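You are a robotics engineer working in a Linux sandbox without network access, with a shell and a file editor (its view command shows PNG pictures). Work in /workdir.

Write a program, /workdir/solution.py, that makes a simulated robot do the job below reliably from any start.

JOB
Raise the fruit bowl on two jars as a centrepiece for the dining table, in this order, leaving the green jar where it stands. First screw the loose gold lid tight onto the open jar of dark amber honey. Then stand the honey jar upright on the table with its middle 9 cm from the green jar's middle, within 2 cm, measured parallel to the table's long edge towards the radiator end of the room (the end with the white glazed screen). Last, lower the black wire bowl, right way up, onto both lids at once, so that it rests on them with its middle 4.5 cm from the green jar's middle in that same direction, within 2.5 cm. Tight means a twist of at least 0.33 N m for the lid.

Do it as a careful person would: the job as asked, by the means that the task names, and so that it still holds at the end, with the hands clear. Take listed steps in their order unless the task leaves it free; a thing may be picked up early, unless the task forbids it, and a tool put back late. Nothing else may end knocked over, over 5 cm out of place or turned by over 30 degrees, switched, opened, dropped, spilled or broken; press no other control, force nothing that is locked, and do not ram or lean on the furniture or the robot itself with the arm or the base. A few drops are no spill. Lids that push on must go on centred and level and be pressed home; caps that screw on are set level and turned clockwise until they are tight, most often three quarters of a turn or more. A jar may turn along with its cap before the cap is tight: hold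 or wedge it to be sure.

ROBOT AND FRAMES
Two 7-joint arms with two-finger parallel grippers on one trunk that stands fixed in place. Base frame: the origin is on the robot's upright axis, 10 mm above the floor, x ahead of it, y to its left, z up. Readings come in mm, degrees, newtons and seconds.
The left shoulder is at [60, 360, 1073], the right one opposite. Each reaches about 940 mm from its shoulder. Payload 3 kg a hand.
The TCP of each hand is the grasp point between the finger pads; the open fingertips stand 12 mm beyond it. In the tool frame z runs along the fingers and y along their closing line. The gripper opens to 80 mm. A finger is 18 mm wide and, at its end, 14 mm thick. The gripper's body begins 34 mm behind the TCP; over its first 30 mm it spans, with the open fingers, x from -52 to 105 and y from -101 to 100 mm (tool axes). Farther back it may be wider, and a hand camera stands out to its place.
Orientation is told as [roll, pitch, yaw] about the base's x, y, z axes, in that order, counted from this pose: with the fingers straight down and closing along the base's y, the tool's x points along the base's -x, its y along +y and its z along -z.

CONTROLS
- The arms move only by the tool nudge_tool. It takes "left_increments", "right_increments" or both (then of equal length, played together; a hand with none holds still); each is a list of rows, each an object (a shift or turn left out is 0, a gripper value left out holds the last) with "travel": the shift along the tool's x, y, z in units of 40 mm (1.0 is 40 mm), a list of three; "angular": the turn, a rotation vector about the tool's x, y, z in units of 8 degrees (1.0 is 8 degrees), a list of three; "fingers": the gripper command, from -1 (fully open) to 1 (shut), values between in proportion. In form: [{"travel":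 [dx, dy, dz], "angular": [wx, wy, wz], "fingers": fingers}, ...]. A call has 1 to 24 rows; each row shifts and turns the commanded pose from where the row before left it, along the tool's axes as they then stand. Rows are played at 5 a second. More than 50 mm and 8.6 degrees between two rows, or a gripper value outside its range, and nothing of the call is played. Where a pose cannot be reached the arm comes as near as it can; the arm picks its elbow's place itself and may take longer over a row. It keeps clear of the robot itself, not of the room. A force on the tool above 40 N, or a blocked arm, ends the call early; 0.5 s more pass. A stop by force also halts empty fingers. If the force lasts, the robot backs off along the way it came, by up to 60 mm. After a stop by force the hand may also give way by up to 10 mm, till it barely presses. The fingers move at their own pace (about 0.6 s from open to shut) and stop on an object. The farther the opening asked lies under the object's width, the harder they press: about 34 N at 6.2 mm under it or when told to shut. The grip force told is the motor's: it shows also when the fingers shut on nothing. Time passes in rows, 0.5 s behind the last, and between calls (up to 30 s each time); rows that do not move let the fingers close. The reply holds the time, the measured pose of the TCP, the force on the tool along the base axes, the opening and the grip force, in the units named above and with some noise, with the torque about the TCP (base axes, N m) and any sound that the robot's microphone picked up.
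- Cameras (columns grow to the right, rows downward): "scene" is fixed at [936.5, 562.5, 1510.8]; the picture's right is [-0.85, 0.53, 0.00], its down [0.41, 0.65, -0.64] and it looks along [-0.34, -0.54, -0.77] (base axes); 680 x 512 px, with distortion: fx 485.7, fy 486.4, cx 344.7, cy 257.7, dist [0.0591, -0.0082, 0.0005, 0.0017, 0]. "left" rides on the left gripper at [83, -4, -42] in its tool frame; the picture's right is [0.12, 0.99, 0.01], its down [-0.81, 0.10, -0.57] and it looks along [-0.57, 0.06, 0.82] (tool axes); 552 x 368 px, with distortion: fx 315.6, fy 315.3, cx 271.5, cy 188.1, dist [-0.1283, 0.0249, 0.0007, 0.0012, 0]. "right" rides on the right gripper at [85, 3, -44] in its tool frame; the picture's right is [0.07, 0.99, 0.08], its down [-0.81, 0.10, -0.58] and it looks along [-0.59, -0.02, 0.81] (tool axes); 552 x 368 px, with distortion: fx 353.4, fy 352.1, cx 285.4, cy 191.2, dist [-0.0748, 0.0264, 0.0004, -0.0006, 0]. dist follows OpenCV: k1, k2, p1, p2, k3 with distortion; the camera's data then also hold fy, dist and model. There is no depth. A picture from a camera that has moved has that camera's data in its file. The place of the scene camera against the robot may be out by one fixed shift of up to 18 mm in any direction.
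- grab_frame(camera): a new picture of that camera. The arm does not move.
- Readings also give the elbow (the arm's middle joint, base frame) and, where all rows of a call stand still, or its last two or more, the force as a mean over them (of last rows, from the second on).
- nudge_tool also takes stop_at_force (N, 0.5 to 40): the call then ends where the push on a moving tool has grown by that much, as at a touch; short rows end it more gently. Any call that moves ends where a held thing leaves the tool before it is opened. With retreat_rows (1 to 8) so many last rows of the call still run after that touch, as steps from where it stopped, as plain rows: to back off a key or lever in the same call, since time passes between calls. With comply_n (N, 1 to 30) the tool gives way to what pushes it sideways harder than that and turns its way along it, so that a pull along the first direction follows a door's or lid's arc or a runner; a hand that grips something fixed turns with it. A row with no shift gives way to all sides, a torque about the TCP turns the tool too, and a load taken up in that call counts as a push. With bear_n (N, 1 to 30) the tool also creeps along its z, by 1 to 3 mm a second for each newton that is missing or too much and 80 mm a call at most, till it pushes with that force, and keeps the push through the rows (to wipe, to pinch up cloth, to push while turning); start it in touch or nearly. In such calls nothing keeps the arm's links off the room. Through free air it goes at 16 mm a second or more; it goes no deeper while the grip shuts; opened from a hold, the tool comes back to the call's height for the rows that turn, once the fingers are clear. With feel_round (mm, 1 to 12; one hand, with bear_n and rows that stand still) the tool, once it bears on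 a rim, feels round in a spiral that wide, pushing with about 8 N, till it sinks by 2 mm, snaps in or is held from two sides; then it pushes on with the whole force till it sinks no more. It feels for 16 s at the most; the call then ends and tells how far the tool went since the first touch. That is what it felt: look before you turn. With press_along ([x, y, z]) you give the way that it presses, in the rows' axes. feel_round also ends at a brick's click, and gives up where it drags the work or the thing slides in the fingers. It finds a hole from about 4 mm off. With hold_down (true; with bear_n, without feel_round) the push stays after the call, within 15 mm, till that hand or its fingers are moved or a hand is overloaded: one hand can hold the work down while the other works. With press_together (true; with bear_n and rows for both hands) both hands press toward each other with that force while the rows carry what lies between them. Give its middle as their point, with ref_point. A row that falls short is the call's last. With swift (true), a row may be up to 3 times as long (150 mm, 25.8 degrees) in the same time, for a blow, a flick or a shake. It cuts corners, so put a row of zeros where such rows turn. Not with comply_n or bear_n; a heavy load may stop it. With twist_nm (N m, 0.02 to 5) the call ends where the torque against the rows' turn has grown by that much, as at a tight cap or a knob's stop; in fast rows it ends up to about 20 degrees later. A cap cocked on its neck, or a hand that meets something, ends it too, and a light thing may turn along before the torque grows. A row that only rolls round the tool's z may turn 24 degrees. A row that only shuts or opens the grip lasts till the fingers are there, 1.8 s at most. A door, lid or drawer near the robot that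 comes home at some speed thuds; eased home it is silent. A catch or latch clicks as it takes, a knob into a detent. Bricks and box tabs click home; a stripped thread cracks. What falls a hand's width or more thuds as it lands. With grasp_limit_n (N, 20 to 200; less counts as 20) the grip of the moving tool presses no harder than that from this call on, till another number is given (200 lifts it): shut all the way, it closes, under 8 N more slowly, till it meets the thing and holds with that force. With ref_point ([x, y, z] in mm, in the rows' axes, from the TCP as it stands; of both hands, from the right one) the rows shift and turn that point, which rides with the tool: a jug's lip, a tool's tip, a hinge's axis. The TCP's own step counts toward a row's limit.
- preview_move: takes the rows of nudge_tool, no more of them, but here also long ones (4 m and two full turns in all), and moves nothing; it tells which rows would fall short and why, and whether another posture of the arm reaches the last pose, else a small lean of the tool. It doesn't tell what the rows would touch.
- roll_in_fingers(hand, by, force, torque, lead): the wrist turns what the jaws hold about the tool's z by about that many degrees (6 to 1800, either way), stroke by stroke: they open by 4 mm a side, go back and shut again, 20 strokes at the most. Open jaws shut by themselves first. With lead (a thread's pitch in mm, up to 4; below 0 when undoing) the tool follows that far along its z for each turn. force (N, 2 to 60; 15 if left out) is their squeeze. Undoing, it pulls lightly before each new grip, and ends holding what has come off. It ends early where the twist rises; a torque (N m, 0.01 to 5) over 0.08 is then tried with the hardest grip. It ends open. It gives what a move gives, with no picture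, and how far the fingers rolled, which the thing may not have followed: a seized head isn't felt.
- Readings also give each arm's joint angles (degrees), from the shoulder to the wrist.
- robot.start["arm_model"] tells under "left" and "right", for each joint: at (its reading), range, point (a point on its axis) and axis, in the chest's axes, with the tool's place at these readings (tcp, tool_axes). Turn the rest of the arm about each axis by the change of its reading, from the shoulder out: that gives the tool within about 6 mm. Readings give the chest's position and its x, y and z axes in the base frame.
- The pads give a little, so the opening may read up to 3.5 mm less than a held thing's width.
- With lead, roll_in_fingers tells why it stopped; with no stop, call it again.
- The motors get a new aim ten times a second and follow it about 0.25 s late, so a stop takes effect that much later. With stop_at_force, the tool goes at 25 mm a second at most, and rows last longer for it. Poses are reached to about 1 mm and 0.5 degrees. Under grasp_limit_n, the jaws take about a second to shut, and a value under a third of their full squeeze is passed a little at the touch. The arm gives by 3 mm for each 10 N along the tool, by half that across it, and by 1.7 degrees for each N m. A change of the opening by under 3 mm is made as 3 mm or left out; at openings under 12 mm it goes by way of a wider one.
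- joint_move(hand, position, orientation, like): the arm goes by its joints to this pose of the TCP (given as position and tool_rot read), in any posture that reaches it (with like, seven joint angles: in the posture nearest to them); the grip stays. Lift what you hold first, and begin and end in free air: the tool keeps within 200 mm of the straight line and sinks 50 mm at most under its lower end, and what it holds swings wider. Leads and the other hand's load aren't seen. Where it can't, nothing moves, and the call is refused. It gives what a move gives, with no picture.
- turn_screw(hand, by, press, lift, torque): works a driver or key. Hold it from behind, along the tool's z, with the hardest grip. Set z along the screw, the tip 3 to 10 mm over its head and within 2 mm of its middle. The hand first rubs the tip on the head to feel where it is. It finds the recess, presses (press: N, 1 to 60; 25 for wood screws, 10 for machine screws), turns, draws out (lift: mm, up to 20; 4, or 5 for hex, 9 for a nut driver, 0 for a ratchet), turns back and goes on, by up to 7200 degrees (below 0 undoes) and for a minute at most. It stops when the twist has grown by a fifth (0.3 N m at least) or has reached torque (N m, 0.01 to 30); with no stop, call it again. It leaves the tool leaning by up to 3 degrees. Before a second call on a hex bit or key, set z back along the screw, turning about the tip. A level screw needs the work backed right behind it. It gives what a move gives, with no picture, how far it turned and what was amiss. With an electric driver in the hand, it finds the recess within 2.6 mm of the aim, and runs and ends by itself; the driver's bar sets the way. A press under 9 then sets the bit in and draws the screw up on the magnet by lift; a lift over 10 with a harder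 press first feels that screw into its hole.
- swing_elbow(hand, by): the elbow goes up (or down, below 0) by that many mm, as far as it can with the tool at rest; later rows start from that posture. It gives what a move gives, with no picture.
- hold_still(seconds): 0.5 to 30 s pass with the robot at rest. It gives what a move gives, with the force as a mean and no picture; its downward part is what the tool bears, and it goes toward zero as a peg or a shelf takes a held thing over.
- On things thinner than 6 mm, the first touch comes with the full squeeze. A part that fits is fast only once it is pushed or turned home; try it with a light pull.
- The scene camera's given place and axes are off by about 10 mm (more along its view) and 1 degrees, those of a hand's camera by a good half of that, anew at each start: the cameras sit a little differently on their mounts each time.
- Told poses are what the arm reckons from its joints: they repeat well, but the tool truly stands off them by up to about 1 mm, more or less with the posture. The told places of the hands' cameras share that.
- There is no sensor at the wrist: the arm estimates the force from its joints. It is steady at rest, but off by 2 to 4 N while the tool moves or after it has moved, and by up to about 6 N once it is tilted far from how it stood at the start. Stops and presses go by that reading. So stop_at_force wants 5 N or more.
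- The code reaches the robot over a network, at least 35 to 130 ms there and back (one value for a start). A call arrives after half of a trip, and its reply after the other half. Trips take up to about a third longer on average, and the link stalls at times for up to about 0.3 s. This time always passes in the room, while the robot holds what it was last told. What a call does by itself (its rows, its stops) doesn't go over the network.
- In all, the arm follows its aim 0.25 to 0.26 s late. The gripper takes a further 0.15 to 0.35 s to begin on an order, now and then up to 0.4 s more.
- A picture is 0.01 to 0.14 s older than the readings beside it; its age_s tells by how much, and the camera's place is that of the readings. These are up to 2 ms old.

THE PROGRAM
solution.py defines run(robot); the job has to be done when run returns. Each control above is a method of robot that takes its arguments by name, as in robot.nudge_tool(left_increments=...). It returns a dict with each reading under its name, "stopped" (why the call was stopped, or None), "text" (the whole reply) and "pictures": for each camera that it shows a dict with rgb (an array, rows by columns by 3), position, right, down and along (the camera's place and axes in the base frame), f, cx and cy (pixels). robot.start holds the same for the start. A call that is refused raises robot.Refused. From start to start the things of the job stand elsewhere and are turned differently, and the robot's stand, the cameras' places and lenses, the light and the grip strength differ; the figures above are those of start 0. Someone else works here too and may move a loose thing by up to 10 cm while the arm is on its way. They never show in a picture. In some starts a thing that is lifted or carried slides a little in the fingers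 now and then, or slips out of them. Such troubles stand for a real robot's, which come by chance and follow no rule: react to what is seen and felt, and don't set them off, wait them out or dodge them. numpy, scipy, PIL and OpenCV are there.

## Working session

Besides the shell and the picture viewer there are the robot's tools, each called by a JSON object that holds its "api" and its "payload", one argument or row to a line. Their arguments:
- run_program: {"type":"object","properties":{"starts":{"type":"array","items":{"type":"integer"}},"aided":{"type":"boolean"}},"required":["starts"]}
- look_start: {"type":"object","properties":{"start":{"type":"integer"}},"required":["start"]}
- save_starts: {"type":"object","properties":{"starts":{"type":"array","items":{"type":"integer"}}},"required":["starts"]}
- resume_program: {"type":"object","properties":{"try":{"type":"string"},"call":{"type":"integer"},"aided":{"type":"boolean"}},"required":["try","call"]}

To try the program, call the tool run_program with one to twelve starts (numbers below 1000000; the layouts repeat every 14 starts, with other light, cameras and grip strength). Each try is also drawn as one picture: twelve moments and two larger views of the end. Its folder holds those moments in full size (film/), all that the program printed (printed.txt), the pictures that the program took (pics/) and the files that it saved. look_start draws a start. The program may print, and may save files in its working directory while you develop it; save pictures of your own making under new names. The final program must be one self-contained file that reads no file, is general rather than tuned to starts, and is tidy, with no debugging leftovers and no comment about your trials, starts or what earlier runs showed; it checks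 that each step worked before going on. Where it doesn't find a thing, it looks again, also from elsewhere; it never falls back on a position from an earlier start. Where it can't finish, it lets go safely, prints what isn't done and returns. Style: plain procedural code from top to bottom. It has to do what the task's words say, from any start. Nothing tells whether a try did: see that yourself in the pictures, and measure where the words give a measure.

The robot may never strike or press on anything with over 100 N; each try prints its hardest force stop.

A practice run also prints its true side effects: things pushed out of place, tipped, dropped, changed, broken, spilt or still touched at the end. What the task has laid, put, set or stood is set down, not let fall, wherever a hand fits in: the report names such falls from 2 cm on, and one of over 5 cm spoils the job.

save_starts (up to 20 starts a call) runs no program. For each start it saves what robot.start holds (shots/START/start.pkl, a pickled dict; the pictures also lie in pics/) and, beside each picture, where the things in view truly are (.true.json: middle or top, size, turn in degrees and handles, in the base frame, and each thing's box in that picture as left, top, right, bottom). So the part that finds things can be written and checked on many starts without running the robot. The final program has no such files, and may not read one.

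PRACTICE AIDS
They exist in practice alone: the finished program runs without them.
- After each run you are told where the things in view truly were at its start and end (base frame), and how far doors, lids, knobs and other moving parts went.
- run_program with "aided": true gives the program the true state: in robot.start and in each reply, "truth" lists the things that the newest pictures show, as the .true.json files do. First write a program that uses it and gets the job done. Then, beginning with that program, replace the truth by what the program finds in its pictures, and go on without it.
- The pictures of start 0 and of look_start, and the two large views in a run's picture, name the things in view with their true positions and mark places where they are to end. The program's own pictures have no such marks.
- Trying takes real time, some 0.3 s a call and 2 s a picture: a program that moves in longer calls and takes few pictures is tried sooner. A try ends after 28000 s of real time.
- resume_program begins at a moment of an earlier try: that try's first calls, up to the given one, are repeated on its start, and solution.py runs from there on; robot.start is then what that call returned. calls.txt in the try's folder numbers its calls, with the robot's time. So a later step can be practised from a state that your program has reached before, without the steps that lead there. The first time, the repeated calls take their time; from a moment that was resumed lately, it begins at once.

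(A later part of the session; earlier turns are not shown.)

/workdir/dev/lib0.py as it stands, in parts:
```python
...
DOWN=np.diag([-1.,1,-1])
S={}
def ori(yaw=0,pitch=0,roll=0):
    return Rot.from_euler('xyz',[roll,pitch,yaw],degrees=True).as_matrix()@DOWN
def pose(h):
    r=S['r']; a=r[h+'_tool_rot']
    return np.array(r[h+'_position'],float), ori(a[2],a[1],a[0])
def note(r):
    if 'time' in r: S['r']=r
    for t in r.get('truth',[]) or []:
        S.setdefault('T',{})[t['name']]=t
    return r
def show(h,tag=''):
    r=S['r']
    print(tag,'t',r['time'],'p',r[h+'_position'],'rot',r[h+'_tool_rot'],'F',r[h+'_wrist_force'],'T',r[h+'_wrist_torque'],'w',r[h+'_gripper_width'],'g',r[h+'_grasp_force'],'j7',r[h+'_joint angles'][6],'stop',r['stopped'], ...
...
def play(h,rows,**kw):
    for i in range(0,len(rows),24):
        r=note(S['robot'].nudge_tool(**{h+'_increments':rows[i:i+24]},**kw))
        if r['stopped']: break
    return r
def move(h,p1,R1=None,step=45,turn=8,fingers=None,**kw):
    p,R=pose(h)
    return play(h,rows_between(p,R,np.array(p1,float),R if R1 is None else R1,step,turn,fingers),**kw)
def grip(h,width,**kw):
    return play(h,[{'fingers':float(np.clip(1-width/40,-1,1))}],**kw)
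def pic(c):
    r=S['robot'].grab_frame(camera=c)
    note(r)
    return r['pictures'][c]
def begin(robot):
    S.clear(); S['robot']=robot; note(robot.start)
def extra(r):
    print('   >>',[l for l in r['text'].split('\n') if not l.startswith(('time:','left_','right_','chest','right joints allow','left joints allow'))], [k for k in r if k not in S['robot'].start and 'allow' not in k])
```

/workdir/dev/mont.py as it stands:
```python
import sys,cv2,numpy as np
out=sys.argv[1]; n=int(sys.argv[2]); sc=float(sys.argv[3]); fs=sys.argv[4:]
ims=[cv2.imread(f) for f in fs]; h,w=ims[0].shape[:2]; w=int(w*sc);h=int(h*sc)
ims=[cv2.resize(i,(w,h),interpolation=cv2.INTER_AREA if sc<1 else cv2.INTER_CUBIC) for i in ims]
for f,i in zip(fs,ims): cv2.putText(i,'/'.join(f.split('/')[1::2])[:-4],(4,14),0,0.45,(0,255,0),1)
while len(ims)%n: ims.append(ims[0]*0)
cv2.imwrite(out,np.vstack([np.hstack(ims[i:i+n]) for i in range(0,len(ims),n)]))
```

```bash
cd /workdir; cat > dev/kin.py <<'EOF'
import pickle,numpy as np
from scipy.spatial.transform import Rotation as Rot
from scipy.optimize import least_squares
np.set_printoptions(precision=1,suppress=True,linewidth=200)
M=pickle.load(open('/workdir/shots/0/start.pkl','rb'))['arm_model']
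def fk(h,q):
    m=M[h]; R=np.eye(3); t=np.zeros(3); pts=[]
    for a,p,q0,qi in zip(m['axis'],m['point'],m['at'],q):
        a=np.array(a);p=np.array(p); pts.append(R@p+t+[0,0,1073])
        Ri=Rot.from_rotvec(a/np.linalg.norm(a)*np.radians(qi-q0)).as_matrix()
        t=t+R@(p-Ri@p); R=R@Ri
    return R@np.array(m['tcp'])+t+[0,0,1073], R@np.array(m['tool_axes']).T, np.array(pts)
def ik(h,p,R,q0):
    lo,hi=np.array(M[h]['range']).T
    def f(q):
        a,b,_=fk(h,q); return np.r_[a-p,200*Rot.from_matrix(b.T@R).as_rotvec(),0.5*((q-(lo+hi)/2)/(hi-lo)*2)**3,0.002*q[2]]
    s=least_squares(f,np.clip(q0,lo+1,hi-1),bounds=(lo,hi)); return s.x,np.linalg.norm(s.fun[:6])
def side(head,pitch=3):
    a,b=np.radians([head,pitch]); z=np.array([np.cos(a)*np.cos(b),np.sin(a)*np.cos(b),-np.sin(b)]); y=np.array([np.sin(a),-np.cos(a),0]); return np.c_[np.cross(y,z),y,z]
if __name__=='__main__':
  for p in ([600,-100,790],[600,-250,790],[620,50,790],[520,-100,850]):
    for head in (15,0,-20,-40,-70,-90):
        for j5 in (-100,100):
            q,e=ik('left',np.array(p),side(head),[50,30,0,100,j5,70,-100])
            if e<1: print(p,head,q,'elbow',fk('left',q)[2][3],'wrist',fk('left',q)[2][4])
EOF
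python3 dev/kin.py
```

```text
[600, -100, 790] 15 [ 66.9  60.  -15.   90.9 -96.2  68.5 -27.5] elbow [ 202.6   80.1 1162.3] wrist [ 393.7 -113.2  878.8]
[600, -100, 790] 0 [  74.1   58.5  -25.5   98.6 -110.3   56.9  -14.5] elbow [ 178.9   73.3 1174.8] wrist [397.7 -78.1 885.9]
[600, -100, 790] -20 [  83.1   61.7  -38.1  104.  -135.2   50.1   10.4] elbow [ 147.9   59.3 1165.4] wrist [404.5 -45.8 887.2]
[600, -100, 790] -20 [-17.7  91.7  61.5 109.3 164.   75.  -63.7] elbow [ 381.9  386.8 1024.4] wrist [434.6  44.2 839.8]
[600, -100, 790] -40 [  90.9   70.6  -48.7  107.8 -157.9   57.3   37.6] elbow [ 117.1   42.9 1126.6] wrist [409.8 -10.6 870.4]
[600, -100, 790] -40 [-12.1  73.2  50.9 107.8 157.5  57.  -40.7] elbow [ 383.9  364.1 1114.5] wrist [481.2  74.7 867.4]
[600, -100, 790] -70 [  97.7   98.9  -64.8  108.1 -164.    84.8   69.6] elbow [ 93.2  46.  989.4] wrist [452.3  64.6 831.4]
[600, -100, 790] -70 [ -0.9  61.3  35.8 101.6 121.7  49.5   0.5] elbow [ 370.   316.8 1166.2] wrist [530.   89.7 888.7]
[600, -100, 790] -90 [ 9.2 59.6 21.6 94.3 99.6 62.  22.7] elbow [ 362.5  280.3 1166.9] wrist [566.  102.5 881.8]
[600, -250, 790] 15 [ 64.2  84.8  -6.9  42.5 -89.1  75.  -52.5] elbow [ 209.    74.2 1020. ] wrist [ 384.9 -235.4  854.4]
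[600, -250, 790] 0 [  67.2   73.   -13.9   64.5 -100.4   60.3  -37.7] elbow [ 204.6   67.6 1088.8] wrist [ 396.8 -196.1  870.3]
[600, -250, 790] -20 [  74.2   70.   -27.9   74.6 -120.5   44.   -14.5] elbow [ 185.1   60.9 1112.7] wrist [ 417.4 -160.1  885.9]
[600, -250, 790] -40 [  81.3   73.8  -40.5   77.9 -149.3   40.6   18.7] elbow [ 161.7   50.8 1100.7] wrist [ 426.7 -141.5  884. ]
[600, -250, 790] -40 [  6.7  86.2  56.7  80.8 164.   50.  -49.6] elbow [ 368.1  254.3 1048.7] wrist [486.9 -67.7 857.8]
[600, -250, 790] -70 [ 19.4  71.4  34.   75.7 129.3  40.1   3.1] elbow [ 347.8  209.8 1109.1] wrist [526.3 -61.6 888.6]
[600, -250, 790] -90 [ 26.7  71.1  19.9  69.4 105.3  53.2  30.6] elbow [ 336.8  189.  1101.7] wrist [555.1 -47.2 876.4]
[620, 50, 790] 15 [  68.2   53.   -26.   111.4 -106.8   61.6  -10.6] elbow [ 204.    97.6 1203.8] wrist [420.5  13.2 887.2]
[620, 50, 790] 0 [  76.4   55.6  -36.1  116.2 -124.1   55.4    5.6] elbow [ 177.4   81.3 1196.3] wrist [417.8  41.4 888.3]
[620, 50, 790] 0 [-34.   93.1  59.6 122.6 164.   92.2 -66.4] elbow [ 359.6  476.1 1014.4] wrist [415.  130.7 836. ]
[620, 50, 790] -20 [  84.8   63.3  -46.   120.6 -147.6   58.7   30.3] elbow [ 147.    58.6 1163.8] wrist [414.2  77.5 876.6]
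[620, 50, 790] -20 [-33.7  77.   54.  123.3 160.   71.1 -51.7] elbow [ 362.4  481.2 1096.7] wrist [452.  184.7 855.3]
[620, 50, 790] -40 [  90.2   76.3  -53.6  123.6 -162.2   73.9   51.5] elbow [ 125.2   41.1 1100.4] wrist [419.5 128.3 855.4]
[620, 50, 790] -40 [-28.3  64.3  47.  119.9 144.6  56.2 -29.8] elbow [ 360.9  453.3 1159. ] wrist [492.8 213.9 877.1]
[620, 50, 790] -70 [-14.9  54.7  31.2 112.4 108.4  57.7   7. ] elbow [ 359.6  395.3 1198.1] wrist [540.7 236.3 888. ]
[620, 50, 790] -90 [ -2.4  54.6  15.8 102.5  90.   72.8  23.3] elbow [ 364.3  350.2 1191.2] wrist [585.1 252.6 881.5]
[520, -100, 850] 15 [ 72.9  46.  -12.5 106.5 -94.2  74.3 -27.1] elbow [ 160.6   94.6 1234.6] wrist [ 313.8 -113.8  939.1]
[520, -100, 850] 0 [  80.3   43.6  -22.8  114.4 -108.8   63.4  -16.8] elbow [ 137.6   96.2 1249.3] wrist [317.6 -74.5 944.9]
[520, -100, 850] -20 [  92.2   46.3  -38.3  120.3 -133.2   54.2    4.6] elbow [ 100.7   85.1 1244.6] wrist [327.6 -37.5 948.4]
[520, -100, 850] -20 [-24.   93.8  66.3 126.2 164.   84.9 -73.6] elbow [ 376.8  418.4 1019.2] wrist [355.8  49.6 885.6]
[520, -100, 850] -40 [ 104.4   57.9  -52.6  124.  -157.    57.1   34.1] elbow [  50.5   58.6 1198.5] wrist [332.8  -7.4 933.5]
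[520, -100, 850] -40 [-22.   72.2  60.4 125.3 162.6  63.  -52.9] elbow [ 377.4  410.6 1131. ] wrist [408.8  84.9 913.9]
[520, -100, 850] -70 [ 114.    93.7  -66.2  126.2 -164.    84.9   73.6] elbow [   1.7   43.2 1019.2] wrist [370.3  64.2 885.6]
[520, -100, 850] -70 [-11.3  53.1  47.7 119.1 130.1  47.8 -10.4] elbow [ 352.4  356.  1218.4] wrist [465.7  95.5 947.3]
[520, -100, 850] -90 [ -18.5   99.    61.6   83.  -138.6  -33.  -144. ] elbow [373.2 388.5 984.8] wrist [571.2 110.7 790.2]
[520, -100, 850] -90 [ -0.7  47.8  34.3 113.9 103.7  56.3  14.9] elbow [ 340.4  317.  1234.8] wrist [497.3 102.3 945.7]
```

```bash
cd /workdir; cat >> dev/lib0.py <<'EOF'
def tr():
    T=S['T']; return f"lid {T['lid']['centre']} {T['lid']['tilt']} jar {T['honey jar']['centre']} {T['honey jar']['tilt']} {T['honey jar']['yaw']} rel {(T['honey jar']['yaw']-T['lid']['yaw'])%360}"
def side(head,pitch=3):
    a,b=np.radians([head,pitch]); z=np.array([np.cos(a)*np.cos(b),np.sin(a)*np.cos(b),-np.sin(b)]); y=np.array([np.sin(a),-np.cos(a),0]); return np.c_[np.cross(y,z),y,z]
def unload(h):
    play(h,[{'travel':[0,0,-0.3*S['r'][h+'_wrist_force'][2]/40]}])
EOF
cat > dev/e3.py <<'EOF'
def run(robot):
    begin(robot); T=S['T']; h='right'
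    R=ori(0); tz=T['dining table']['top'][2]
    for k in range(3):
        lid=np.array(T['lid']['centre'])
        r=move(h,[lid[0],lid[1],tz+90],R,fingers=-1); pic(h)
        lid=np.array(T['lid']['centre'])
        move(h,[lid[0],lid[1],tz+35],R,step=25)
        move(h,[lid[0],lid[1],tz+14],R,step=5)
        grip(h,0)
        r=move(h,[lid[0],lid[1],tz+140],R,step=25); show(h)
        if not r['stopped']: break
    jar=np.array(T['honey jar']['centre'])
    move(h,[jar[0],jar[1],tz+140],ori(110),step=25); R=ori(220)
    move(h,[jar[0],jar[1],tz+140],R,step=25); pic(h)
    jar=np.array(T['honey jar']['centre'])
    move(h,[jar[0],jar[1],tz+116],R,step=10); move(h,[jar[0],jar[1],tz+113],R,step=10);show(h); pic(h); print(tr())
    if S['r'][h+'_gripper_width']<30: return
    r=play(h,[{}]*8,bear_n=8); show(h,'bear'); pic(h); print(tr())
    for k in range(5):
        r=play(h,[{'angular':[0,0,1]}]*8,bear_n=16); show(h,'turn'); pic(h); print(tr())
    unload(h); grip(h,80); move(h,pose(h)[0]+[0,0,50]); pic(h); print(tr())
    jar=np.array(T['honey jar']['centre'])
    move(h,[jar[0]+50,jar[1]-50,tz+200],ori(30))
    move(h,[jar[0]+50,jar[1]-50,tz+200],ori(170,-35)); show(h); pic(h)
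    L=side(0)
    r=note(robot.joint_move(hand='left',position=[jar[0]-150,jar[1],tz+120],orientation=Rot.from_matrix(L@DOWN).as_euler('xyz',degrees=True).tolist(),like=[80,44,-23,114,-109,63,-17])); extra(r); show('left'); print(r['left_joint angles']); pic('left')
    move('left',[jar[0]-90,jar[1],tz+58],L,step=25); pic('left')
    move('left',[jar[0]-60,jar[1],tz+58],L,step=25); pic('left')
    r=move('left',[jar[0]-6,jar[1],tz+58],L,step=10); show('left'); extra(r); pic('left')
    grip('left',0); show('left'); pic('left'); pic('scene'); print(tr())
EOF
cat dev/lib0.py dev/e3.py > solution.py
```

```text
(no output)
```

{"api": "run_program", "payload": {
  "starts": [4],
  "aided": true
}}

```text
start 4: the program ran to its end; ended at 54 s after 42 calls; force stops 0; side effects: honey jar is still touched; picture: runs/007_start4/film.png
truly, at the start (base frame, mm): honey jar middle [570.0, 21.0, 786.0], turned -108.0 degrees; dining table top [676.0, 60.0, 738.0], turned 180.0 degrees; wire fruit bowl middle [710.0, 298.0, 774.0], turned -83.0 degrees; lid middle [686.0, -210.0, 745.0], turned 180.0 degrees; ramekin middle [676.0, -440.0, 760.0], turned 130.0 degrees; jar of pesto middle [724.0, 27.0, 788.0], turned 180.0 degrees
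truly, at the end (base frame, mm): honey jar middle [571.0, 21.0, 786.0], turned -176.0 degrees; dining table top [676.0, 60.0, 738.0], turned 180.0 degrees; wire fruit bowl middle [710.0, 298.0, 774.0], turned -83.0 degrees; lid middle [571.0, 21.0, 831.0], turned 80.0 degrees; jar of pesto middle [724.0, 27.0, 788.0], turned 180.0 degrees; table runner middle [1001.0, 60.0, 738.0], its own corners [[1166.0, 811.0, 709.0], [841.0, 807.0, 705.0], [833.0, -680.0, 712.0], [1158.0, -685.0, 716.0]], 100% lying open
 t 8.6 p [685.4, -209.5, 877.3] rot [0.0, -0.1, 0.5] F [2.7, 0.5, -1.7] T [-0.03, 0.28, 0.13] w 57.8 g 34.1 j7 15.2 stop None 
 t 17.6 p [569.5, 19.9, 850.9] rot [0.1, -0.1, -139.8] F [1.0, 0.4, -0.7] T [0.01, 0.07, -0.14] w 57.8 g 34.1 j7 -159.5 stop None 
lid [569.0, 21.0, 845.0] 0 jar [570.0, 21.0, 786.0] 0 -108.0 rel 212.0
bear t 19.9 p [569.8, 19.9, 840.5] rot [0.1, -0.1, -139.7] F [-0.8, -1.8, 8.1] T [-0.04, 0.17, -0.14] w 57.8 g 33.9 j7 -159.1 stop None 
lid [569.0, 21.0, 834.0] 2 jar [568.0, 19.0, 787.0] 2 -108.0 rel 212.0
turn t 22.3 p [570.3, 23.2, 839.9] rot [-0.3, 0.2, 156.1] F [-0.1, 2.6, 14.3] T [-0.16, 0.3, 0.13] w 57.8 g 33.7 j7 -100.8 stop None 
lid [570.0, 24.0, 834.0] 2 jar [569.0, 25.0, 787.0] 2 -127.0 rel 257.0
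turn t 24.6 p [572.1, 23.5, 838.9] rot [-0.4, -0.4, 92.4] F [3.2, 5.5, 14.8] T [-0.05, 0.26, 0.04] w 57.8 g 33.9 j7 -43.8 stop None 
lid [572.0, 25.0, 833.0] 1 jar [572.0, 25.0, 786.0] 1 -138.0 rel 310.0
turn t 26.9 p [573.3, 22.1, 838.2] rot [0.0, -0.7, 28.0] F [5.8, 0.6, 16.5] T [0.15, 0.11, 0.17] w 57.8 g 33.9 j7 13.6 stop None 
lid [573.0, 23.0, 832.0] 0 jar [573.0, 23.0, 786.0] 0 -146.0 rel 6.0
turn t 29.1 p [573.9, 22.1, 837.0] rot [0.2, -0.3, -36.1] F [7.4, 3.5, 14.6] T [-0.4, 0.31, 0.0] w 57.8 g 34.4 j7 70.7 stop None 
lid [574.0, 23.0, 831.0] 0 jar [574.0, 23.0, 786.0] 0 -146.0 rel 70.0
turn t 31.4 p [571.7, 21.1, 836.1] rot [0.1, 0.3, -99.5] F [0.6, -1.3, 15.0] T [0.08, 0.35, 0.07] w 57.8 g 33.7 j7 119.6 stop None 
lid [571.0, 22.0, 831.0] 0 jar [571.0, 22.0, 786.0] 0 -176.0 rel 103.0
lid [571.0, 21.0, 831.0] 0 jar [571.0, 21.0, 786.0] 0 -176.0 rel 104.0
 t 43.3 p [620.9, -28.2, 937.8] rot [0.0, -34.8, 169.7] F [4.0, 2.6, -0.7] T [0.2, 0.49, -0.03] w 79.9 g 0.0 j7 -144.9 stop None 
   >> [] []
 t 47.1 p [420.9, 20.7, 858.1] rot [-0.5, 86.9, 179.3] F [-0.3, -3.5, 2.5] T [-0.04, 0.2, 0.33] w 79.9 g 0.1 j7 -3.1 stop None 
[105.0, 34.3, -38.9, 142.3, -106.2, 64.3, -3.1]
 t 51.7 p [565.2, 21.2, 795.4] rot [1.0, 87.1, -178.8] F [-0.1, -2.6, 1.7] T [-0.17, 0.06, 0.41] w 79.9 g 0.0 j7 3.9 stop None 
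   >> [] []
 t 53.5 p [565.4, 21.3, 795.6] rot [-3.3, 86.8, 176.8] F [-1.1, -4.6, 1.7] T [-0.12, -0.02, 0.57] w 69.4 g 33.8 j7 3.6 stop None 
lid [571.0, 21.0, 831.0] 0 jar [571.0, 21.0, 786.0] 0 -176.0 rel 104.0
```

```bash
cd /workdir; python3 dev/mont.py tmp/a.png 3 1 $(ls runs/007_start4/pics/*left.png | tail -5 | sed -n '1p;2p;3p;5p') $(ls runs/007_start4/pics/*right.png | tail -1) $(ls runs/007_start4/pics/*scene.png | tail -1)
cat > dev/e4.py <<'EOF'
def both(n=4):
    v=[]
    for i in range(n):
        r=note(S['robot'].hold_still(seconds=0.5)); v.append([r['right_wrist_torque'][2],np.array(r['right_wrist_torque'])@pose('right')[1][:,2]/pose('right')[1][2,2],r['left_wrist_torque'][2]])
    return np.mean(v,0)
def run(robot):
    begin(robot); h='right'; note(robot.hold_still(seconds=0.5)); pic(h); T=S['T']
    c=np.array(T['lid']['centre'])+[0,0,3]
    for s in range(3):
        R=ori(195,-35)
        if s==0:
            move(h,c-R[:,2]*50,R,step=25); pic(h)
        r=move(h,c,R,step=10); r=move(h,c,R,step=10); extra(r)
        print('open',both())
        grip(h,0); show(h,'grip'); pic('left'); pic(h); pic('scene'); print(both())
        for k in range(8 if s==0 else 4):
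            ax=R.T@[0,0,-1]
            r=play(h,[{'angular':(ax*2/8).tolist()}]*(3 if s==0 else 6)); t=r['text']; pic('left')
            print(r[h+'_tool_rot'][2],both(),tr())
            if r['stopped'] or 'crack' in t or 'short' in t: extra(r)
        grip(h,72); print('open',both())
EOF
cat dev/lib0.py dev/e4.py > solution.py
```

```text
(no output)
```

View /workdir/tmp/a.png

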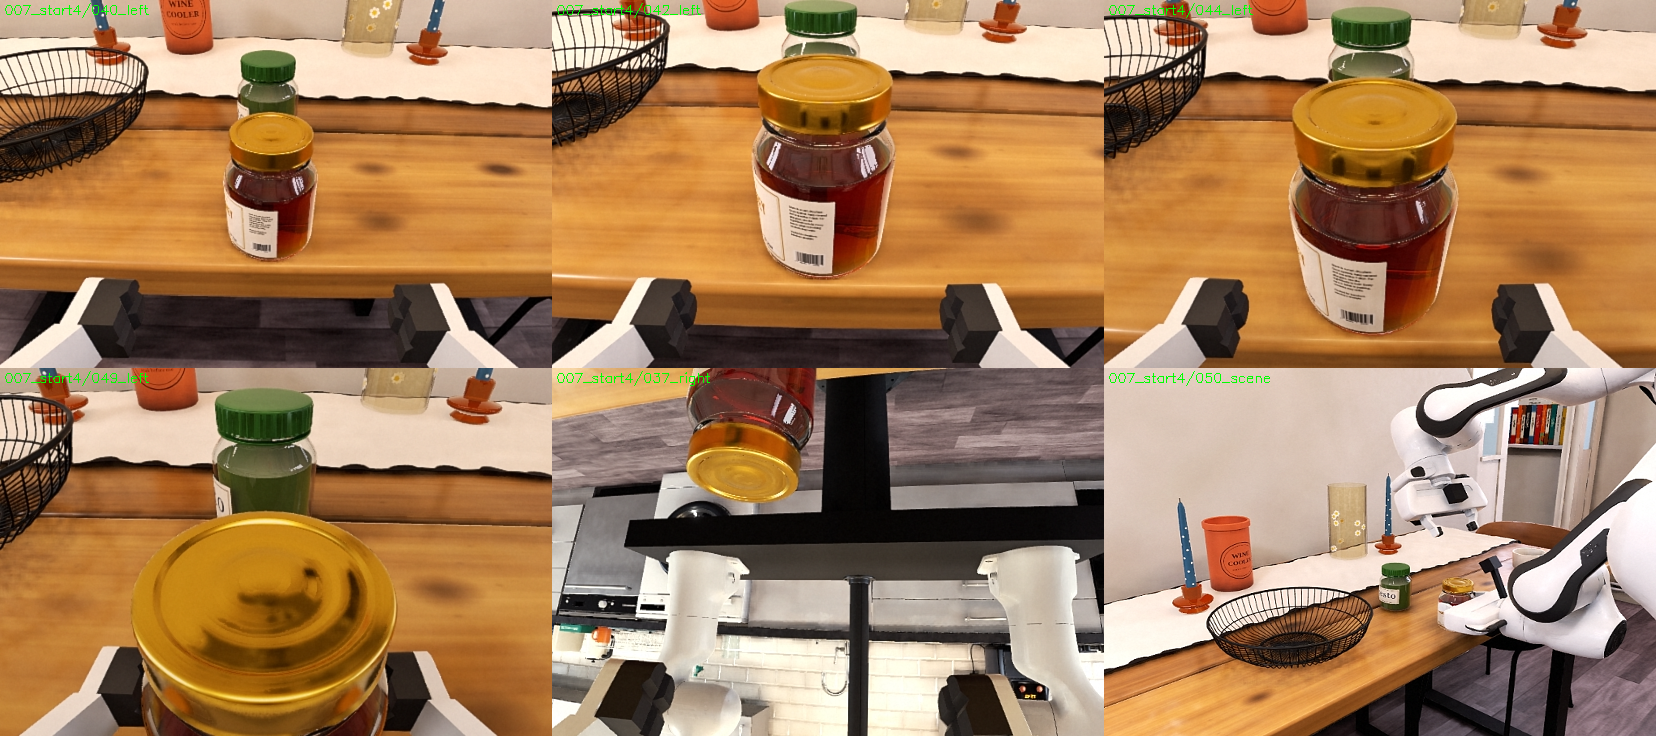

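```bash
cd /workdir; sed -i 's/R=ori(195,-35)/R=ori(165,-35)/; s/range(8 if s==0 else 4)/range(7 if s==0 else 2)/' dev/e4.py; cat dev/lib0.py dev/e4.py > solution.py
```

```text
(no output)
```

{"api": "resume_program", "payload": {
  "try": "007_start4",
  "call": 42,
  "aided": true
}}

```text
start 4: the program ran to its end; ended at 178 s after 127 calls; force stops 0; side effects: honey jar is still touched; picture: runs/008_start4/film.png
truly, at the start (base frame, mm): honey jar middle [570.0, 21.0, 786.0], turned -108.0 degrees; dining table top [676.0, 60.0, 738.0], turned 180.0 degrees; wire fruit bowl middle [710.0, 298.0, 774.0], turned -83.0 degrees; lid middle [686.0, -210.0, 745.0], turned 180.0 degrees; ramekin middle [676.0, -440.0, 760.0], turned 130.0 degrees; jar of pesto middle [724.0, 27.0, 788.0], turned 180.0 degrees
truly, at the end (base frame, mm): honey jar middle [571.0, 21.0, 786.0], turned -178.0 degrees; dining table top [676.0, 60.0, 738.0], turned 180.0 degrees; wire fruit bowl middle [710.0, 298.0, 774.0], turned -83.0 degrees; lid middle [571.0, 21.0, 830.0], turned 60.0 degrees; jar of pesto middle [724.0, 27.0, 788.0], turned 180.0 degrees; table runner middle [1001.0, 60.0, 738.0], its own corners [[1166.0, 811.0, 709.0], [841.0, 807.0, 705.0], [833.0, -680.0, 712.0], [1158.0, -685.0, 716.0]], 100% lying open
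   >> [] []
open [0.33 0.22 0.56]
grip t 65.1 p [570.8, 20.4, 833.7] rot [-0.1, -34.9, 165.0] F [5.1, 4.4, -1.1] T [0.09, 0.48, 0.19] w 58.6 g 33.6 j7 -141.9 stop None 
[0.18 0.16 0.53]
159.4 [0.47 0.46 0.1 ] lid [571.0, 21.0, 831.0] 0 jar [571.0, 21.0, 786.0] 0 -177.0 rel 107.0
153.7 [0.66 0.44 0.1 ] lid [571.0, 21.0, 831.0] 0 jar [571.0, 21.0, 786.0] 0 -177.0 rel 112.0
148.0 [ 0.66  0.48 -0.1 ] lid [570.0, 21.0, 831.0] 0 jar [570.0, 21.0, 786.0] 0 -177.0 rel 115.0
141.8 [ 0.75  0.69 -0.19] lid [570.0, 21.0, 831.0] 0 jar [570.0, 21.0, 786.0] 0 -177.0 rel 121.0
136.6 [ 1.33  1.16 -0.61] lid [571.0, 21.0, 830.0] 0 jar [571.0, 21.0, 786.0] 0 -179.0 rel 122.0
130.2 [ 1.01  0.65 -0.56] lid [571.0, 21.0, 830.0] 0 jar [571.0, 21.0, 786.0] 0 -179.0 rel 122.0
123.9 [ 0.93  0.68 -0.4 ] lid [570.0, 21.0, 830.0] 0 jar [570.0, 21.0, 786.0] 0 -179.0 rel 122.0
open [ 0.17 -0.05  0.5 ]
   >> [] []
open [0.24 0.27 0.54]
grip t 124.0 p [571.5, 20.9, 834.2] rot [0.1, -35.1, 164.8] F [4.7, 1.8, -0.5] T [0.04, 0.34, 0.21] w 57.8 g 34.1 j7 -141.4 stop None 
[ 0.07 -0.01  0.68]
154.7 [ 1.27  0.98 -0.62] lid [571.0, 21.0, 831.0] 0 jar [571.0, 21.0, 786.0] 0 -180.0 rel 122.0
141.1 [0.44 0.25 0.08] lid [571.0, 21.0, 830.0] 0 jar [571.0, 21.0, 786.0] 0 -178.0 rel 122.0
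open [ 0.12 -0.06  0.4 ]
   >> [] []
open [0.23 0.22 0.32]
grip t 155.4 p [570.9, 21.3, 834.4] rot [0.6, -34.7, 164.4] F [4.6, -0.9, -0.8] T [-0.07, 0.44, 0.06] w 57.8 g 33.9 j7 -141.0 stop None 
[-0.02 -0.12  0.49]
154.4 [ 1.05  0.98 -0.38] lid [571.0, 22.0, 831.0] 0 jar [571.0, 22.0, 786.0] 0 -180.0 rel 121.0
141.2 [0.45 0.31 0.23] lid [572.0, 21.0, 831.0] 0 jar [571.0, 21.0, 786.0] 0 -179.0 rel 121.0
open [0.11 0.11 0.43]
```

```bash
cd /workdir; head -14 runs/008_start4/printed.txt
```

```text
   >> [] []
open [0.33 0.22 0.56]
grip t 65.1 p [570.8, 20.4, 833.7] rot [-0.1, -34.9, 165.0] F [5.1, 4.4, -1.1] T [0.09, 0.48, 0.19] w 58.6 g 33.6 j7 -141.9 stop None 
[0.18 0.16 0.53]
159.4 [0.47 0.46 0.1 ] lid [571.0, 21.0, 831.0] 0 jar [571.0, 21.0, 786.0] 0 -177.0 rel 107.0
153.7 [0.66 0.44 0.1 ] lid [571.0, 21.0, 831.0] 0 jar [571.0, 21.0, 786.0] 0 -177.0 rel 112.0
148.0 [ 0.66  0.48 -0.1 ] lid [570.0, 21.0, 831.0] 0 jar [570.0, 21.0, 786.0] 0 -177.0 rel 115.0
141.8 [ 0.75  0.69 -0.19] lid [570.0, 21.0, 831.0] 0 jar [570.0, 21.0, 786.0] 0 -177.0 rel 121.0
136.6 [ 1.33  1.16 -0.61] lid [571.0, 21.0, 830.0] 0 jar [571.0, 21.0, 786.0] 0 -179.0 rel 122.0
130.2 [ 1.01  0.65 -0.56] lid [571.0, 21.0, 830.0] 0 jar [571.0, 21.0, 786.0] 0 -179.0 rel 122.0
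123.9 [ 0.93  0.68 -0.4 ] lid [570.0, 21.0, 830.0] 0 jar [570.0, 21.0, 786.0] 0 -179.0 rel 122.0
open [ 0.17 -0.05  0.5 ]
   >> [] []
open [0.24 0.27 0.54]
```

```bash
cd /workdir; cat > dev/e5.py <<'EOF'
def bw():
    b=S['T']['wire fruit bowl']; return b['centre'],b['tilt'],b['yaw'],b['foot_top_z']
def run(robot):
    begin(robot); h='left'; T=S['T']; tz=T['dining table']['top'][2]
    for lean,depth,rad in ((15,8,133),(20,20,128),(28,26,126),(0,5,134)):
        b=np.array(T['wire fruit bowl']['centre']); a=150
        u=np.array([np.cos(np.radians(a)),np.sin(np.radians(a)),0])
        R=ori(a-90,0,-lean)
        p=np.r_[b[:2],tz+73-depth]+rad*u
        move(h,p-R[:,2]*70,R,fingers=-0.2); pic(h)
        move(h,p,R,step=12); pic(h); show(h)
        grip(h,0); show(h,'grip'); pic(h); print(bw())
        r=move(h,p+[0,0,60],R,step=8); pic(h); print(bw())
        note(robot.hold_still(seconds=5)); show(h,'up'); pic('scene'); print(bw())
        move(h,p+[0,0,1],R,step=5,stop_at_force=10); grip(h,50); move(h,p-R[:,2]*70,R,step=15); pic(h); print(bw())
EOF
cat dev/lib0.py dev/e5.py > solution.py
```

```text
(no output)
```

{"api": "run_program", "payload": {
  "starts": [4],
  "aided": true
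}}

```text
start 4: the program ran to its end; ended at 81 s after 56 calls; force stops 0; side effects: none; picture: runs/009_start4/film.png
truly, at the start (base frame, mm): honey jar middle [570.0, 21.0, 786.0], turned -108.0 degrees; dining table top [676.0, 60.0, 738.0], turned 180.0 degrees; wire fruit bowl middle [710.0, 298.0, 774.0], turned -83.0 degrees; lid middle [686.0, -210.0, 745.0], turned 180.0 degrees; ramekin middle [676.0, -440.0, 760.0], turned 130.0 degrees; jar of pesto middle [724.0, 27.0, 788.0], turned 180.0 degrees
truly, at the end (base frame, mm): honey jar middle [570.0, 21.0, 786.0], turned -108.0 degrees; dining table top [676.0, 60.0, 738.0], turned 180.0 degrees; wire fruit bowl middle [708.0, 321.0, 774.0], turned -75.0 degrees; lid middle [686.0, -210.0, 745.0], turned 180.0 degrees; jar of pesto middle [724.0, 27.0, 788.0], turned 180.0 degrees; ramekin middle [676.0, -440.0, 760.0], turned 130.0 degrees; spotted candle middle [1006.0, 335.0, 883.0], turned 180.0 degrees; amber candlestick middle [1006.0, 335.0, 768.0], turned 180.0 degrees
 t 4.1 p [594.9, 364.4, 803.3] rot [-15.0, 0.0, 60.0] F [-1.3, -0.7, 0.3] T [-0.05, -0.15, -0.07] w 48.1 g 0.1 j7 28.9 stop None 
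grip t 5.6 p [595.8, 364.1, 805.0] rot [-15.9, -0.7, 59.6] F [-1.5, -2.8, 4.1] T [-0.09, -0.52, -0.46] w 4.1 g 34.1 j7 27.4 stop None 
([715.0, 313.0, 775.0], 1, -76.0, [736.0, 814.0])
([712.0, 317.0, 823.0], 4, -75.0, [776.0, 870.0])
up t 13.6 p [594.1, 365.5, 860.3] rot [-14.1, 0.8, 60.6] F [0.2, -1.2, -0.8] T [0.12, 0.38, -0.16] w 3.8 g 34.0 j7 36.5 stop None 
([712.0, 317.0, 823.0], 4, -75.0, [775.0, 870.0])
([714.0, 315.0, 774.0], 0, -76.0, [738.0, 811.0])
 t 23.4 p [603.6, 378.7, 791.1] rot [-19.8, -0.2, 59.9] F [-1.5, -0.2, 2.1] T [-0.22, -0.02, -0.02] w 47.5 g 0.0 j7 9.1 stop None 
grip t 25.7 p [603.2, 378.5, 790.7] rot [-19.3, -0.2, 59.9] F [-2.1, 1.0, 1.3] T [-0.12, 0.18, -0.12] w 3.8 g 33.5 j7 10.4 stop None 
([712.0, 316.0, 778.0], 2, -75.0, [735.0, 822.0])
([712.0, 318.0, 842.0], 3, -75.0, [794.0, 890.0])
up t 33.7 p [602.9, 380.0, 851.2] rot [-20.6, 0.1, 59.9] F [-1.6, -1.9, -2.1] T [0.23, 0.2, -0.12] w 3.8 g 34.0 j7 16.6 stop None 
([712.0, 318.0, 842.0], 3, -75.0, [794.0, 890.0])
([713.0, 316.0, 774.0], 0, -75.0, [738.0, 811.0])
 t 44.0 p [603.0, 378.0, 784.8] rot [-28.1, -0.1, 60.0] F [-0.9, -1.3, 1.2] T [-0.08, 0.03, -0.05] w 47.2 g 0.1 j7 -35.3 stop None 
grip t 46.3 p [603.5, 378.2, 785.1] rot [-27.6, -0.1, 60.1] F [-2.6, -1.6, -1.2] T [-0.04, 0.1, -0.07] w 5.7 g 34.3 j7 -32.1 stop None 
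([711.0, 317.0, 778.0], 2, -75.0, [734.0, 821.0])
([711.0, 318.0, 841.0], 3, -75.0, [794.0, 888.0])
up t 54.5 p [603.6, 379.4, 845.5] rot [-28.7, 0.1, 59.7] F [-2.0, -0.9, -1.7] T [0.03, 0.14, -0.06] w 5.7 g 34.0 j7 -13.0 stop None 
([711.0, 318.0, 841.0], 3, -75.0, [794.0, 888.0])
([712.0, 317.0, 774.0], 0, -75.0, [738.0, 811.0])
 t 64.9 p [595.8, 384.1, 805.4] rot [0.0, 0.0, 59.6] F [-1.2, 0.3, 0.3] T [-0.27, -0.15, -0.25] w 47.0 g 0.0 j7 51.5 stop None 
grip t 66.4 p [596.3, 384.3, 806.9] rot [-1.0, -0.1, 59.6] F [-0.6, -2.2, 4.5] T [-0.35, -0.62, -0.19] w 7.8 g 33.8 j7 50.6 stop None 
([707.0, 320.0, 775.0], 0, -75.0, [737.0, 812.0])
([693.0, 328.0, 792.0], 19, -77.0, [695.0, 889.0])
up t 74.4 p [596.5, 383.5, 864.5] rot [1.6, 0.1, 60.0] F [-2.4, 0.1, -1.8] T [-0.18, -0.05, -0.32] w 3.8 g 34.1 j7 54.8 stop None 
([694.0, 328.0, 792.0], 19, -77.0, [695.0, 890.0])
([708.0, 321.0, 774.0], 0, -75.0, [738.0, 811.0])
```

```bash
cd /workdir; head -12 runs/009_start4/printed.txt; python3 dev/mont.py tmp/a.png 3 1 $(ls runs/009_start4/pics/*left.png | sed -n '2p;4p;5p;10p') $(ls runs/009_start4/pics/*scene.png | sed -n '2p;3p')
```

```text
 t 4.1 p [594.9, 364.4, 803.3] rot [-15.0, 0.0, 60.0] F [-1.3, -0.7, 0.3] T [-0.05, -0.15, -0.07] w 48.1 g 0.1 j7 28.9 stop None 
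grip t 5.6 p [595.8, 364.1, 805.0] rot [-15.9, -0.7, 59.6] F [-1.5, -2.8, 4.1] T [-0.09, -0.52, -0.46] w 4.1 g 34.1 j7 27.4 stop None 
([715.0, 313.0, 775.0], 1, -76.0, [736.0, 814.0])
([712.0, 317.0, 823.0], 4, -75.0, [776.0, 870.0])
up t 13.6 p [594.1, 365.5, 860.3] rot [-14.1, 0.8, 60.6] F [0.2, -1.2, -0.8] T [0.12, 0.38, -0.16] w 3.8 g 34.0 j7 36.5 stop None 
([712.0, 317.0, 823.0], 4, -75.0, [775.0, 870.0])
([714.0, 315.0, 774.0], 0, -76.0, [738.0, 811.0])
 t 23.4 p [603.6, 378.7, 791.1] rot [-19.8, -0.2, 59.9] F [-1.5, -0.2, 2.1] T [-0.22, -0.02, -0.02] w 47.5 g 0.0 j7 9.1 stop None 
grip t 25.7 p [603.2, 378.5, 790.7] rot [-19.3, -0.2, 59.9] F [-2.1, 1.0, 1.3] T [-0.12, 0.18, -0.12] w 3.8 g 33.5 j7 10.4 stop None 
([712.0, 316.0, 778.0], 2, -75.0, [735.0, 822.0])
([712.0, 318.0, 842.0], 3, -75.0, [794.0, 890.0])
up t 33.7 p [602.9, 380.0, 851.2] rot [-20.6, 0.1, 59.9] F [-1.6, -1.9, -2.1] T [0.23, 0.2, -0.12] w 3.8 g 34.0 j7 16.6 stop None 
```

View /workdir/tmp/a.png

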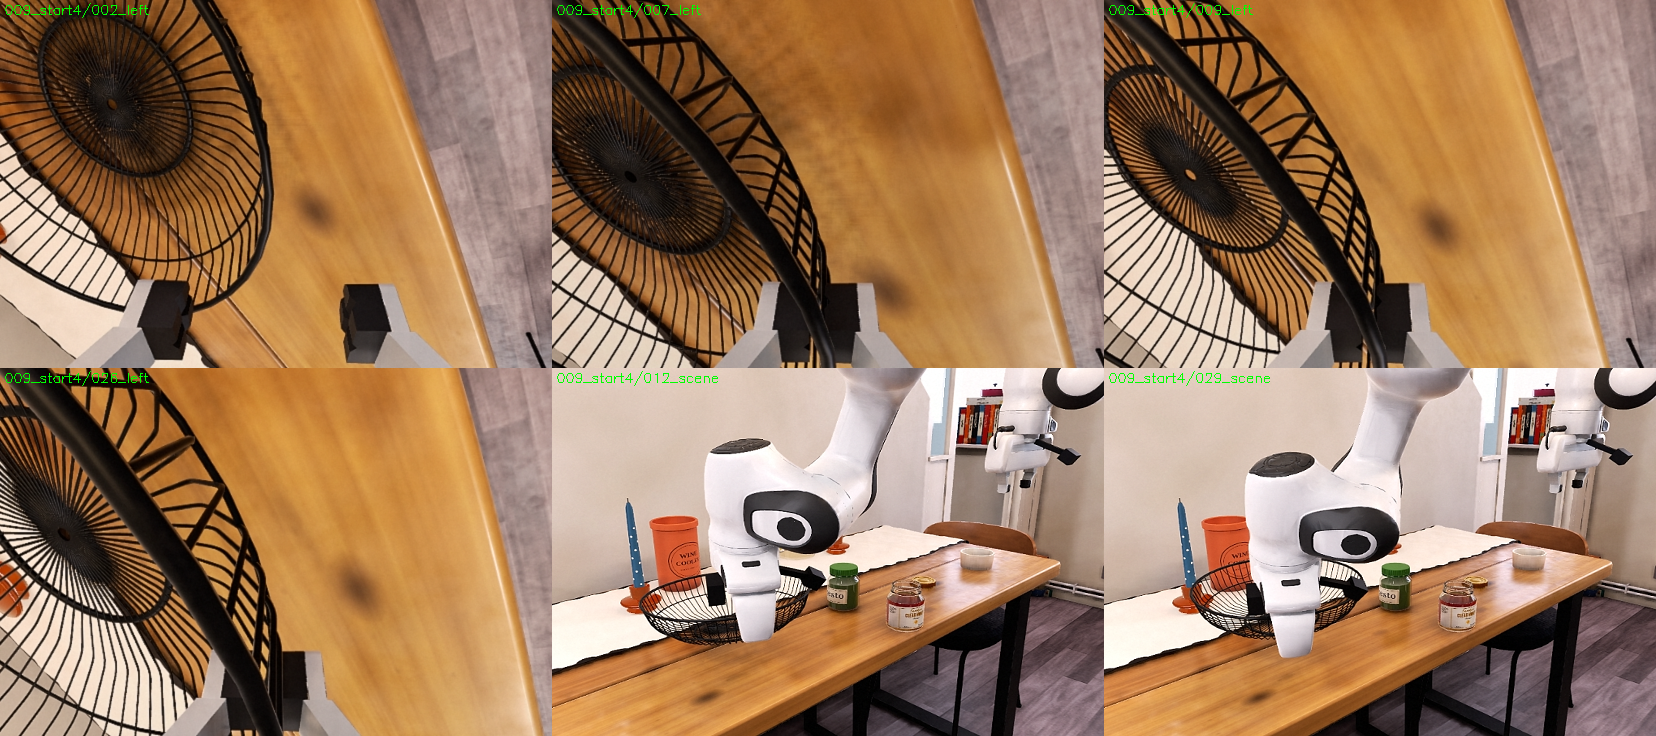

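```bash
cd /workdir; cat > dev/e6.py <<'EOF'
SH={'left':np.array([60,360,1073.]),'right':np.array([60,-360,1073.])}
def stretch(h,p,R):
    v=p-207*R[:,2]-SH[h]; a=v@R[:,2]; return np.hypot(a,np.linalg.norm(v-a*R[:,2])-88)
def run(robot):
    begin(robot); T=S['T']; out=[]; mount={}
    for h in ('left','right'):
        c=robot.start['pictures'][h]; p,R=pose(h); mount[h]=(R.T@(c['position']-p),R.T@c['along']); out.append((h,'start',p,R,c))
    def view(h,tag,P,yaw,pitch,d):
        R=ori(yaw,pitch); p=np.array(P)-R@(mount[h][0]+d*mount[h][1])
        while stretch(h,p,R)>690: p=p+(SH[h]-p)*[.01,.01,0]
        r=move(h,p,R)
        if r['stopped'] or np.linalg.norm(pose(h)[0]-p)>3: print(tag,yaw,pitch); extra(r)
        note(robot.hold_still(seconds=0.5))
        out.append((h,tag,*pose(h),pic(h)))
    tz=735
    view('left','survey',[720,330,tz],0,10,480)
    view('right','survey',[680,-60,tz],0,10,450)
    view('right','survey',[680,-320,tz],0,10,450)
    lid=np.array(T['lid']['centre'])
    for yaw,pitch,d in ((-70,0,280),(0,-12,320),(70,0,280),(110,30,260),(180,20,260)): view('right','cal',lid,yaw,pitch,d)
    view('right','pesto',np.array(T['jar of pesto']['centre'])+[0,0,50],180,35,200)
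    view('right','honey',np.array(T['honey jar']['centre'])+[0,0,48],180,35,160)
    view('right','honey',np.array(T['honey jar']['centre'])+[0,0,48],90,35,160)
    move('right',[480,-380,1080],ori(0))
    b=np.array(T['wire fruit bowl']['centre'])
    for yaw,pitch,d in ((70,0,330),(0,-12,350),(-70,0,330),(-110,30,330),(-180,25,330)): view('left','cal',b,yaw,pitch,d)
    pickle.dump((out,T),open('data.pkl','wb'))
EOF
cat dev/lib0.py dev/e6.py > solution.py
```

```text
(no output)
```

{"api": "run_program", "payload": {
  "starts": [20,21,22,23,24,25],
  "aided": true
}}

```text
start 20: the program ran to its end; ended at 60 s after 49 calls; force stops 0; side effects: none; picture: runs/010_start20/film.png
truly, at the start (base frame, mm): honey jar middle [594.0, -171.0, 776.0], turned 81.0 degrees; dining table top [678.0, 87.0, 728.0], turned -178.0 degrees; wire fruit bowl middle [677.0, 404.0, 765.0], turned -174.0 degrees; lid middle [700.0, -182.0, 735.0], turned -178.0 degrees; jar of pesto middle [686.0, 39.0, 778.0], turned -178.0 degrees; ramekin middle [701.0, -389.0, 751.0], turned 137.0 degrees
truly, at the end (base frame, mm): honey jar middle [594.0, -171.0, 776.0], turned 81.0 degrees; dining table top [678.0, 87.0, 728.0], turned -178.0 degrees; wire fruit bowl middle [677.0, 404.0, 765.0], turned -174.0 degrees; spotted candle middle [996.0, 376.0, 873.0], turned -178.0 degrees; ramekin middle [701.0, -389.0, 751.0], turned 137.0 degrees; amber candlestick middle [996.0, 376.0, 758.0], turned -178.0 degrees; jar of pesto middle [686.0, 39.0, 778.0], turned -178.0 degrees

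start 21: the program ran to its end; ended at 58 s after 49 calls; force stops 0; side effects: none; picture: runs/010_start21/film.png
truly, at the start (base frame, mm): honey jar middle [559.0, 29.0, 791.0], turned 86.0 degrees; dining table top [655.0, 109.0, 743.0], turned -173.0 degrees; wire fruit bowl middle [636.0, 419.0, 780.0], turned 95.0 degrees; jar of pesto middle [665.0, -7.0, 793.0], turned -173.0 degrees; lid middle [697.0, -158.0, 750.0], turned -173.0 degrees
truly, at the end (base frame, mm): honey jar middle [559.0, 29.0, 791.0], turned 86.0 degrees; dining table top [655.0, 109.0, 743.0], turned -173.0 degrees; wire fruit bowl middle [636.0, 419.0, 780.0], turned 95.0 degrees; spotted candle middle [951.0, 421.0, 888.0], turned -173.0 degrees; amber candlestick middle [951.0, 421.0, 773.0], turned -173.0 degrees; ramekin middle [767.0, -383.0, 766.0], turned -175.0 degrees; lid middle [697.0, -158.0, 750.0], turned -173.0 degrees

start 22: the program ran to its end; ended at 61 s after 49 calls; force stops 0; side effects: none; picture: runs/010_start22/film.png
truly, at the start (base frame, mm): honey jar middle [669.0, -84.0, 775.0], turned -2.0 degrees; dining table top [686.0, 19.0, 727.0], turned 177.0 degrees; wire fruit bowl middle [714.0, 281.0, 764.0], turned 177.0 degrees; lid middle [682.0, -251.0, 734.0], turned 177.0 degrees; jar of pesto middle [794.0, -94.0, 777.0], turned 177.0 degrees
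truly, at the end (base frame, mm): honey jar middle [669.0, -84.0, 775.0], turned -2.0 degrees; dining table top [686.0, 19.0, 727.0], turned 177.0 degrees; wire fruit bowl middle [714.0, 281.0, 764.0], turned 177.0 degrees; spotted candle middle [1029.0, 277.0, 872.0], turned 177.0 degrees; lid middle [682.0, -251.0, 734.0], turned 177.0 degrees; ramekin middle [689.0, -557.0, 750.0], turned 125.0 degrees; amber candlestick middle [1029.0, 277.0, 758.0], turned 177.0 degrees

start 23: the program ran to its end; ended at 56 s after 49 calls; force stops 0; side effects: none; picture: runs/010_start23/film.png
truly, at the start (base frame, mm): honey jar middle [683.0, -62.0, 788.0], turned -84.0 degrees; dining table top [720.0, 88.0, 740.0], turned -176.0 degrees; wire fruit bowl middle [783.0, 466.0, 776.0], turned -165.0 degrees; jar of pesto middle [756.0, 131.0, 790.0], turned -176.0 degrees; lid middle [748.0, -180.0, 747.0], turned -176.0 degrees
truly, at the end (base frame, mm): honey jar middle [683.0, -62.0, 788.0], turned -84.0 degrees; dining table top [720.0, 88.0, 740.0], turned -176.0 degrees; wire fruit bowl middle [783.0, 466.0, 776.0], turned -165.0 degrees; spotted candle middle [1031.0, 384.0, 884.0], turned -176.0 degrees; amber candlestick middle [1031.0, 384.0, 770.0], turned -176.0 degrees; jar of pesto middle [756.0, 131.0, 790.0], turned -176.0 degrees; ramekin middle [732.0, -441.0, 762.0], turned -173.0 degrees

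start 24: the program ran to its end; ended at 60 s after 49 calls; force stops 0; side effects: none; picture: runs/010_start24/film.png
truly, at the start (base frame, mm): honey jar middle [642.0, -59.0, 774.0], turned -156.0 degrees; dining table top [657.0, 94.0, 726.0], turned -173.0 degrees; wire fruit bowl middle [729.0, 480.0, 764.0], turned -78.0 degrees; lid middle [698.0, -173.0, 733.0], turned -173.0 degrees; jar of pesto middle [740.0, -62.0, 776.0], turned -173.0 degrees; ramekin middle [783.0, -382.0, 749.0], turned -179.0 degrees
truly, at the end (base frame, mm): honey jar middle [642.0, -59.0, 774.0], turned -156.0 degrees; dining table top [657.0, 94.0, 726.0], turned -173.0 degrees; wire fruit bowl middle [729.0, 480.0, 764.0], turned -78.0 degrees; spotted candle middle [954.0, 404.0, 871.0], turned -173.0 degrees; amber candlestick middle [954.0, 404.0, 756.0], turned -173.0 degrees
cal -70 0
   >> [] []

start 25: the program ran to its end; ended at 62 s after 49 calls; force stops 0; side effects: none; picture: runs/010_start25/film.png
truly, at the start (base frame, mm): honey jar middle [640.0, -131.0, 774.0], turned -173.0 degrees; dining table top [694.0, 92.0, 726.0], turned -175.0 degrees; wire fruit bowl middle [764.0, 239.0, 762.0], turned 179.0 degrees; lid middle [728.0, -176.0, 733.0], turned -175.0 degrees; ramekin middle [816.0, -428.0, 748.0], turned -121.0 degrees
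truly, at the end (base frame, mm): honey jar middle [640.0, -131.0, 774.0], turned -173.0 degrees; dining table top [694.0, 92.0, 726.0], turned -175.0 degrees; wire fruit bowl middle [764.0, 239.0, 762.0], turned 179.0 degrees; spotted candle middle [997.0, 395.0, 871.0], turned -175.0 degrees; jar of pesto middle [806.0, -3.0, 776.0], turned -175.0 degrees; amber candlestick middle [997.0, 395.0, 756.0], turned -175.0 degrees; terracotta wine cooler middle [1094.0, 269.0, 812.0], turned -80.0 degrees; table runner middle [1018.0, 121.0, 725.0], its own corners [[1113.0, 884.0, 696.0], [790.0, 850.0, 693.0], [917.0, -631.0, 700.0], [1241.0, -607.0, 704.0]], 100% lying open
```

```bash
cd /workdir; ls runs/010_start22; python3 dev/mont.py tmp/a.png 4 0.8 $(ls runs/010_start22/pics/*t.png | tail -16)
```

```text
calls.txt
data.pkl
film
film.png
pics
printed.txt
solution.py
```

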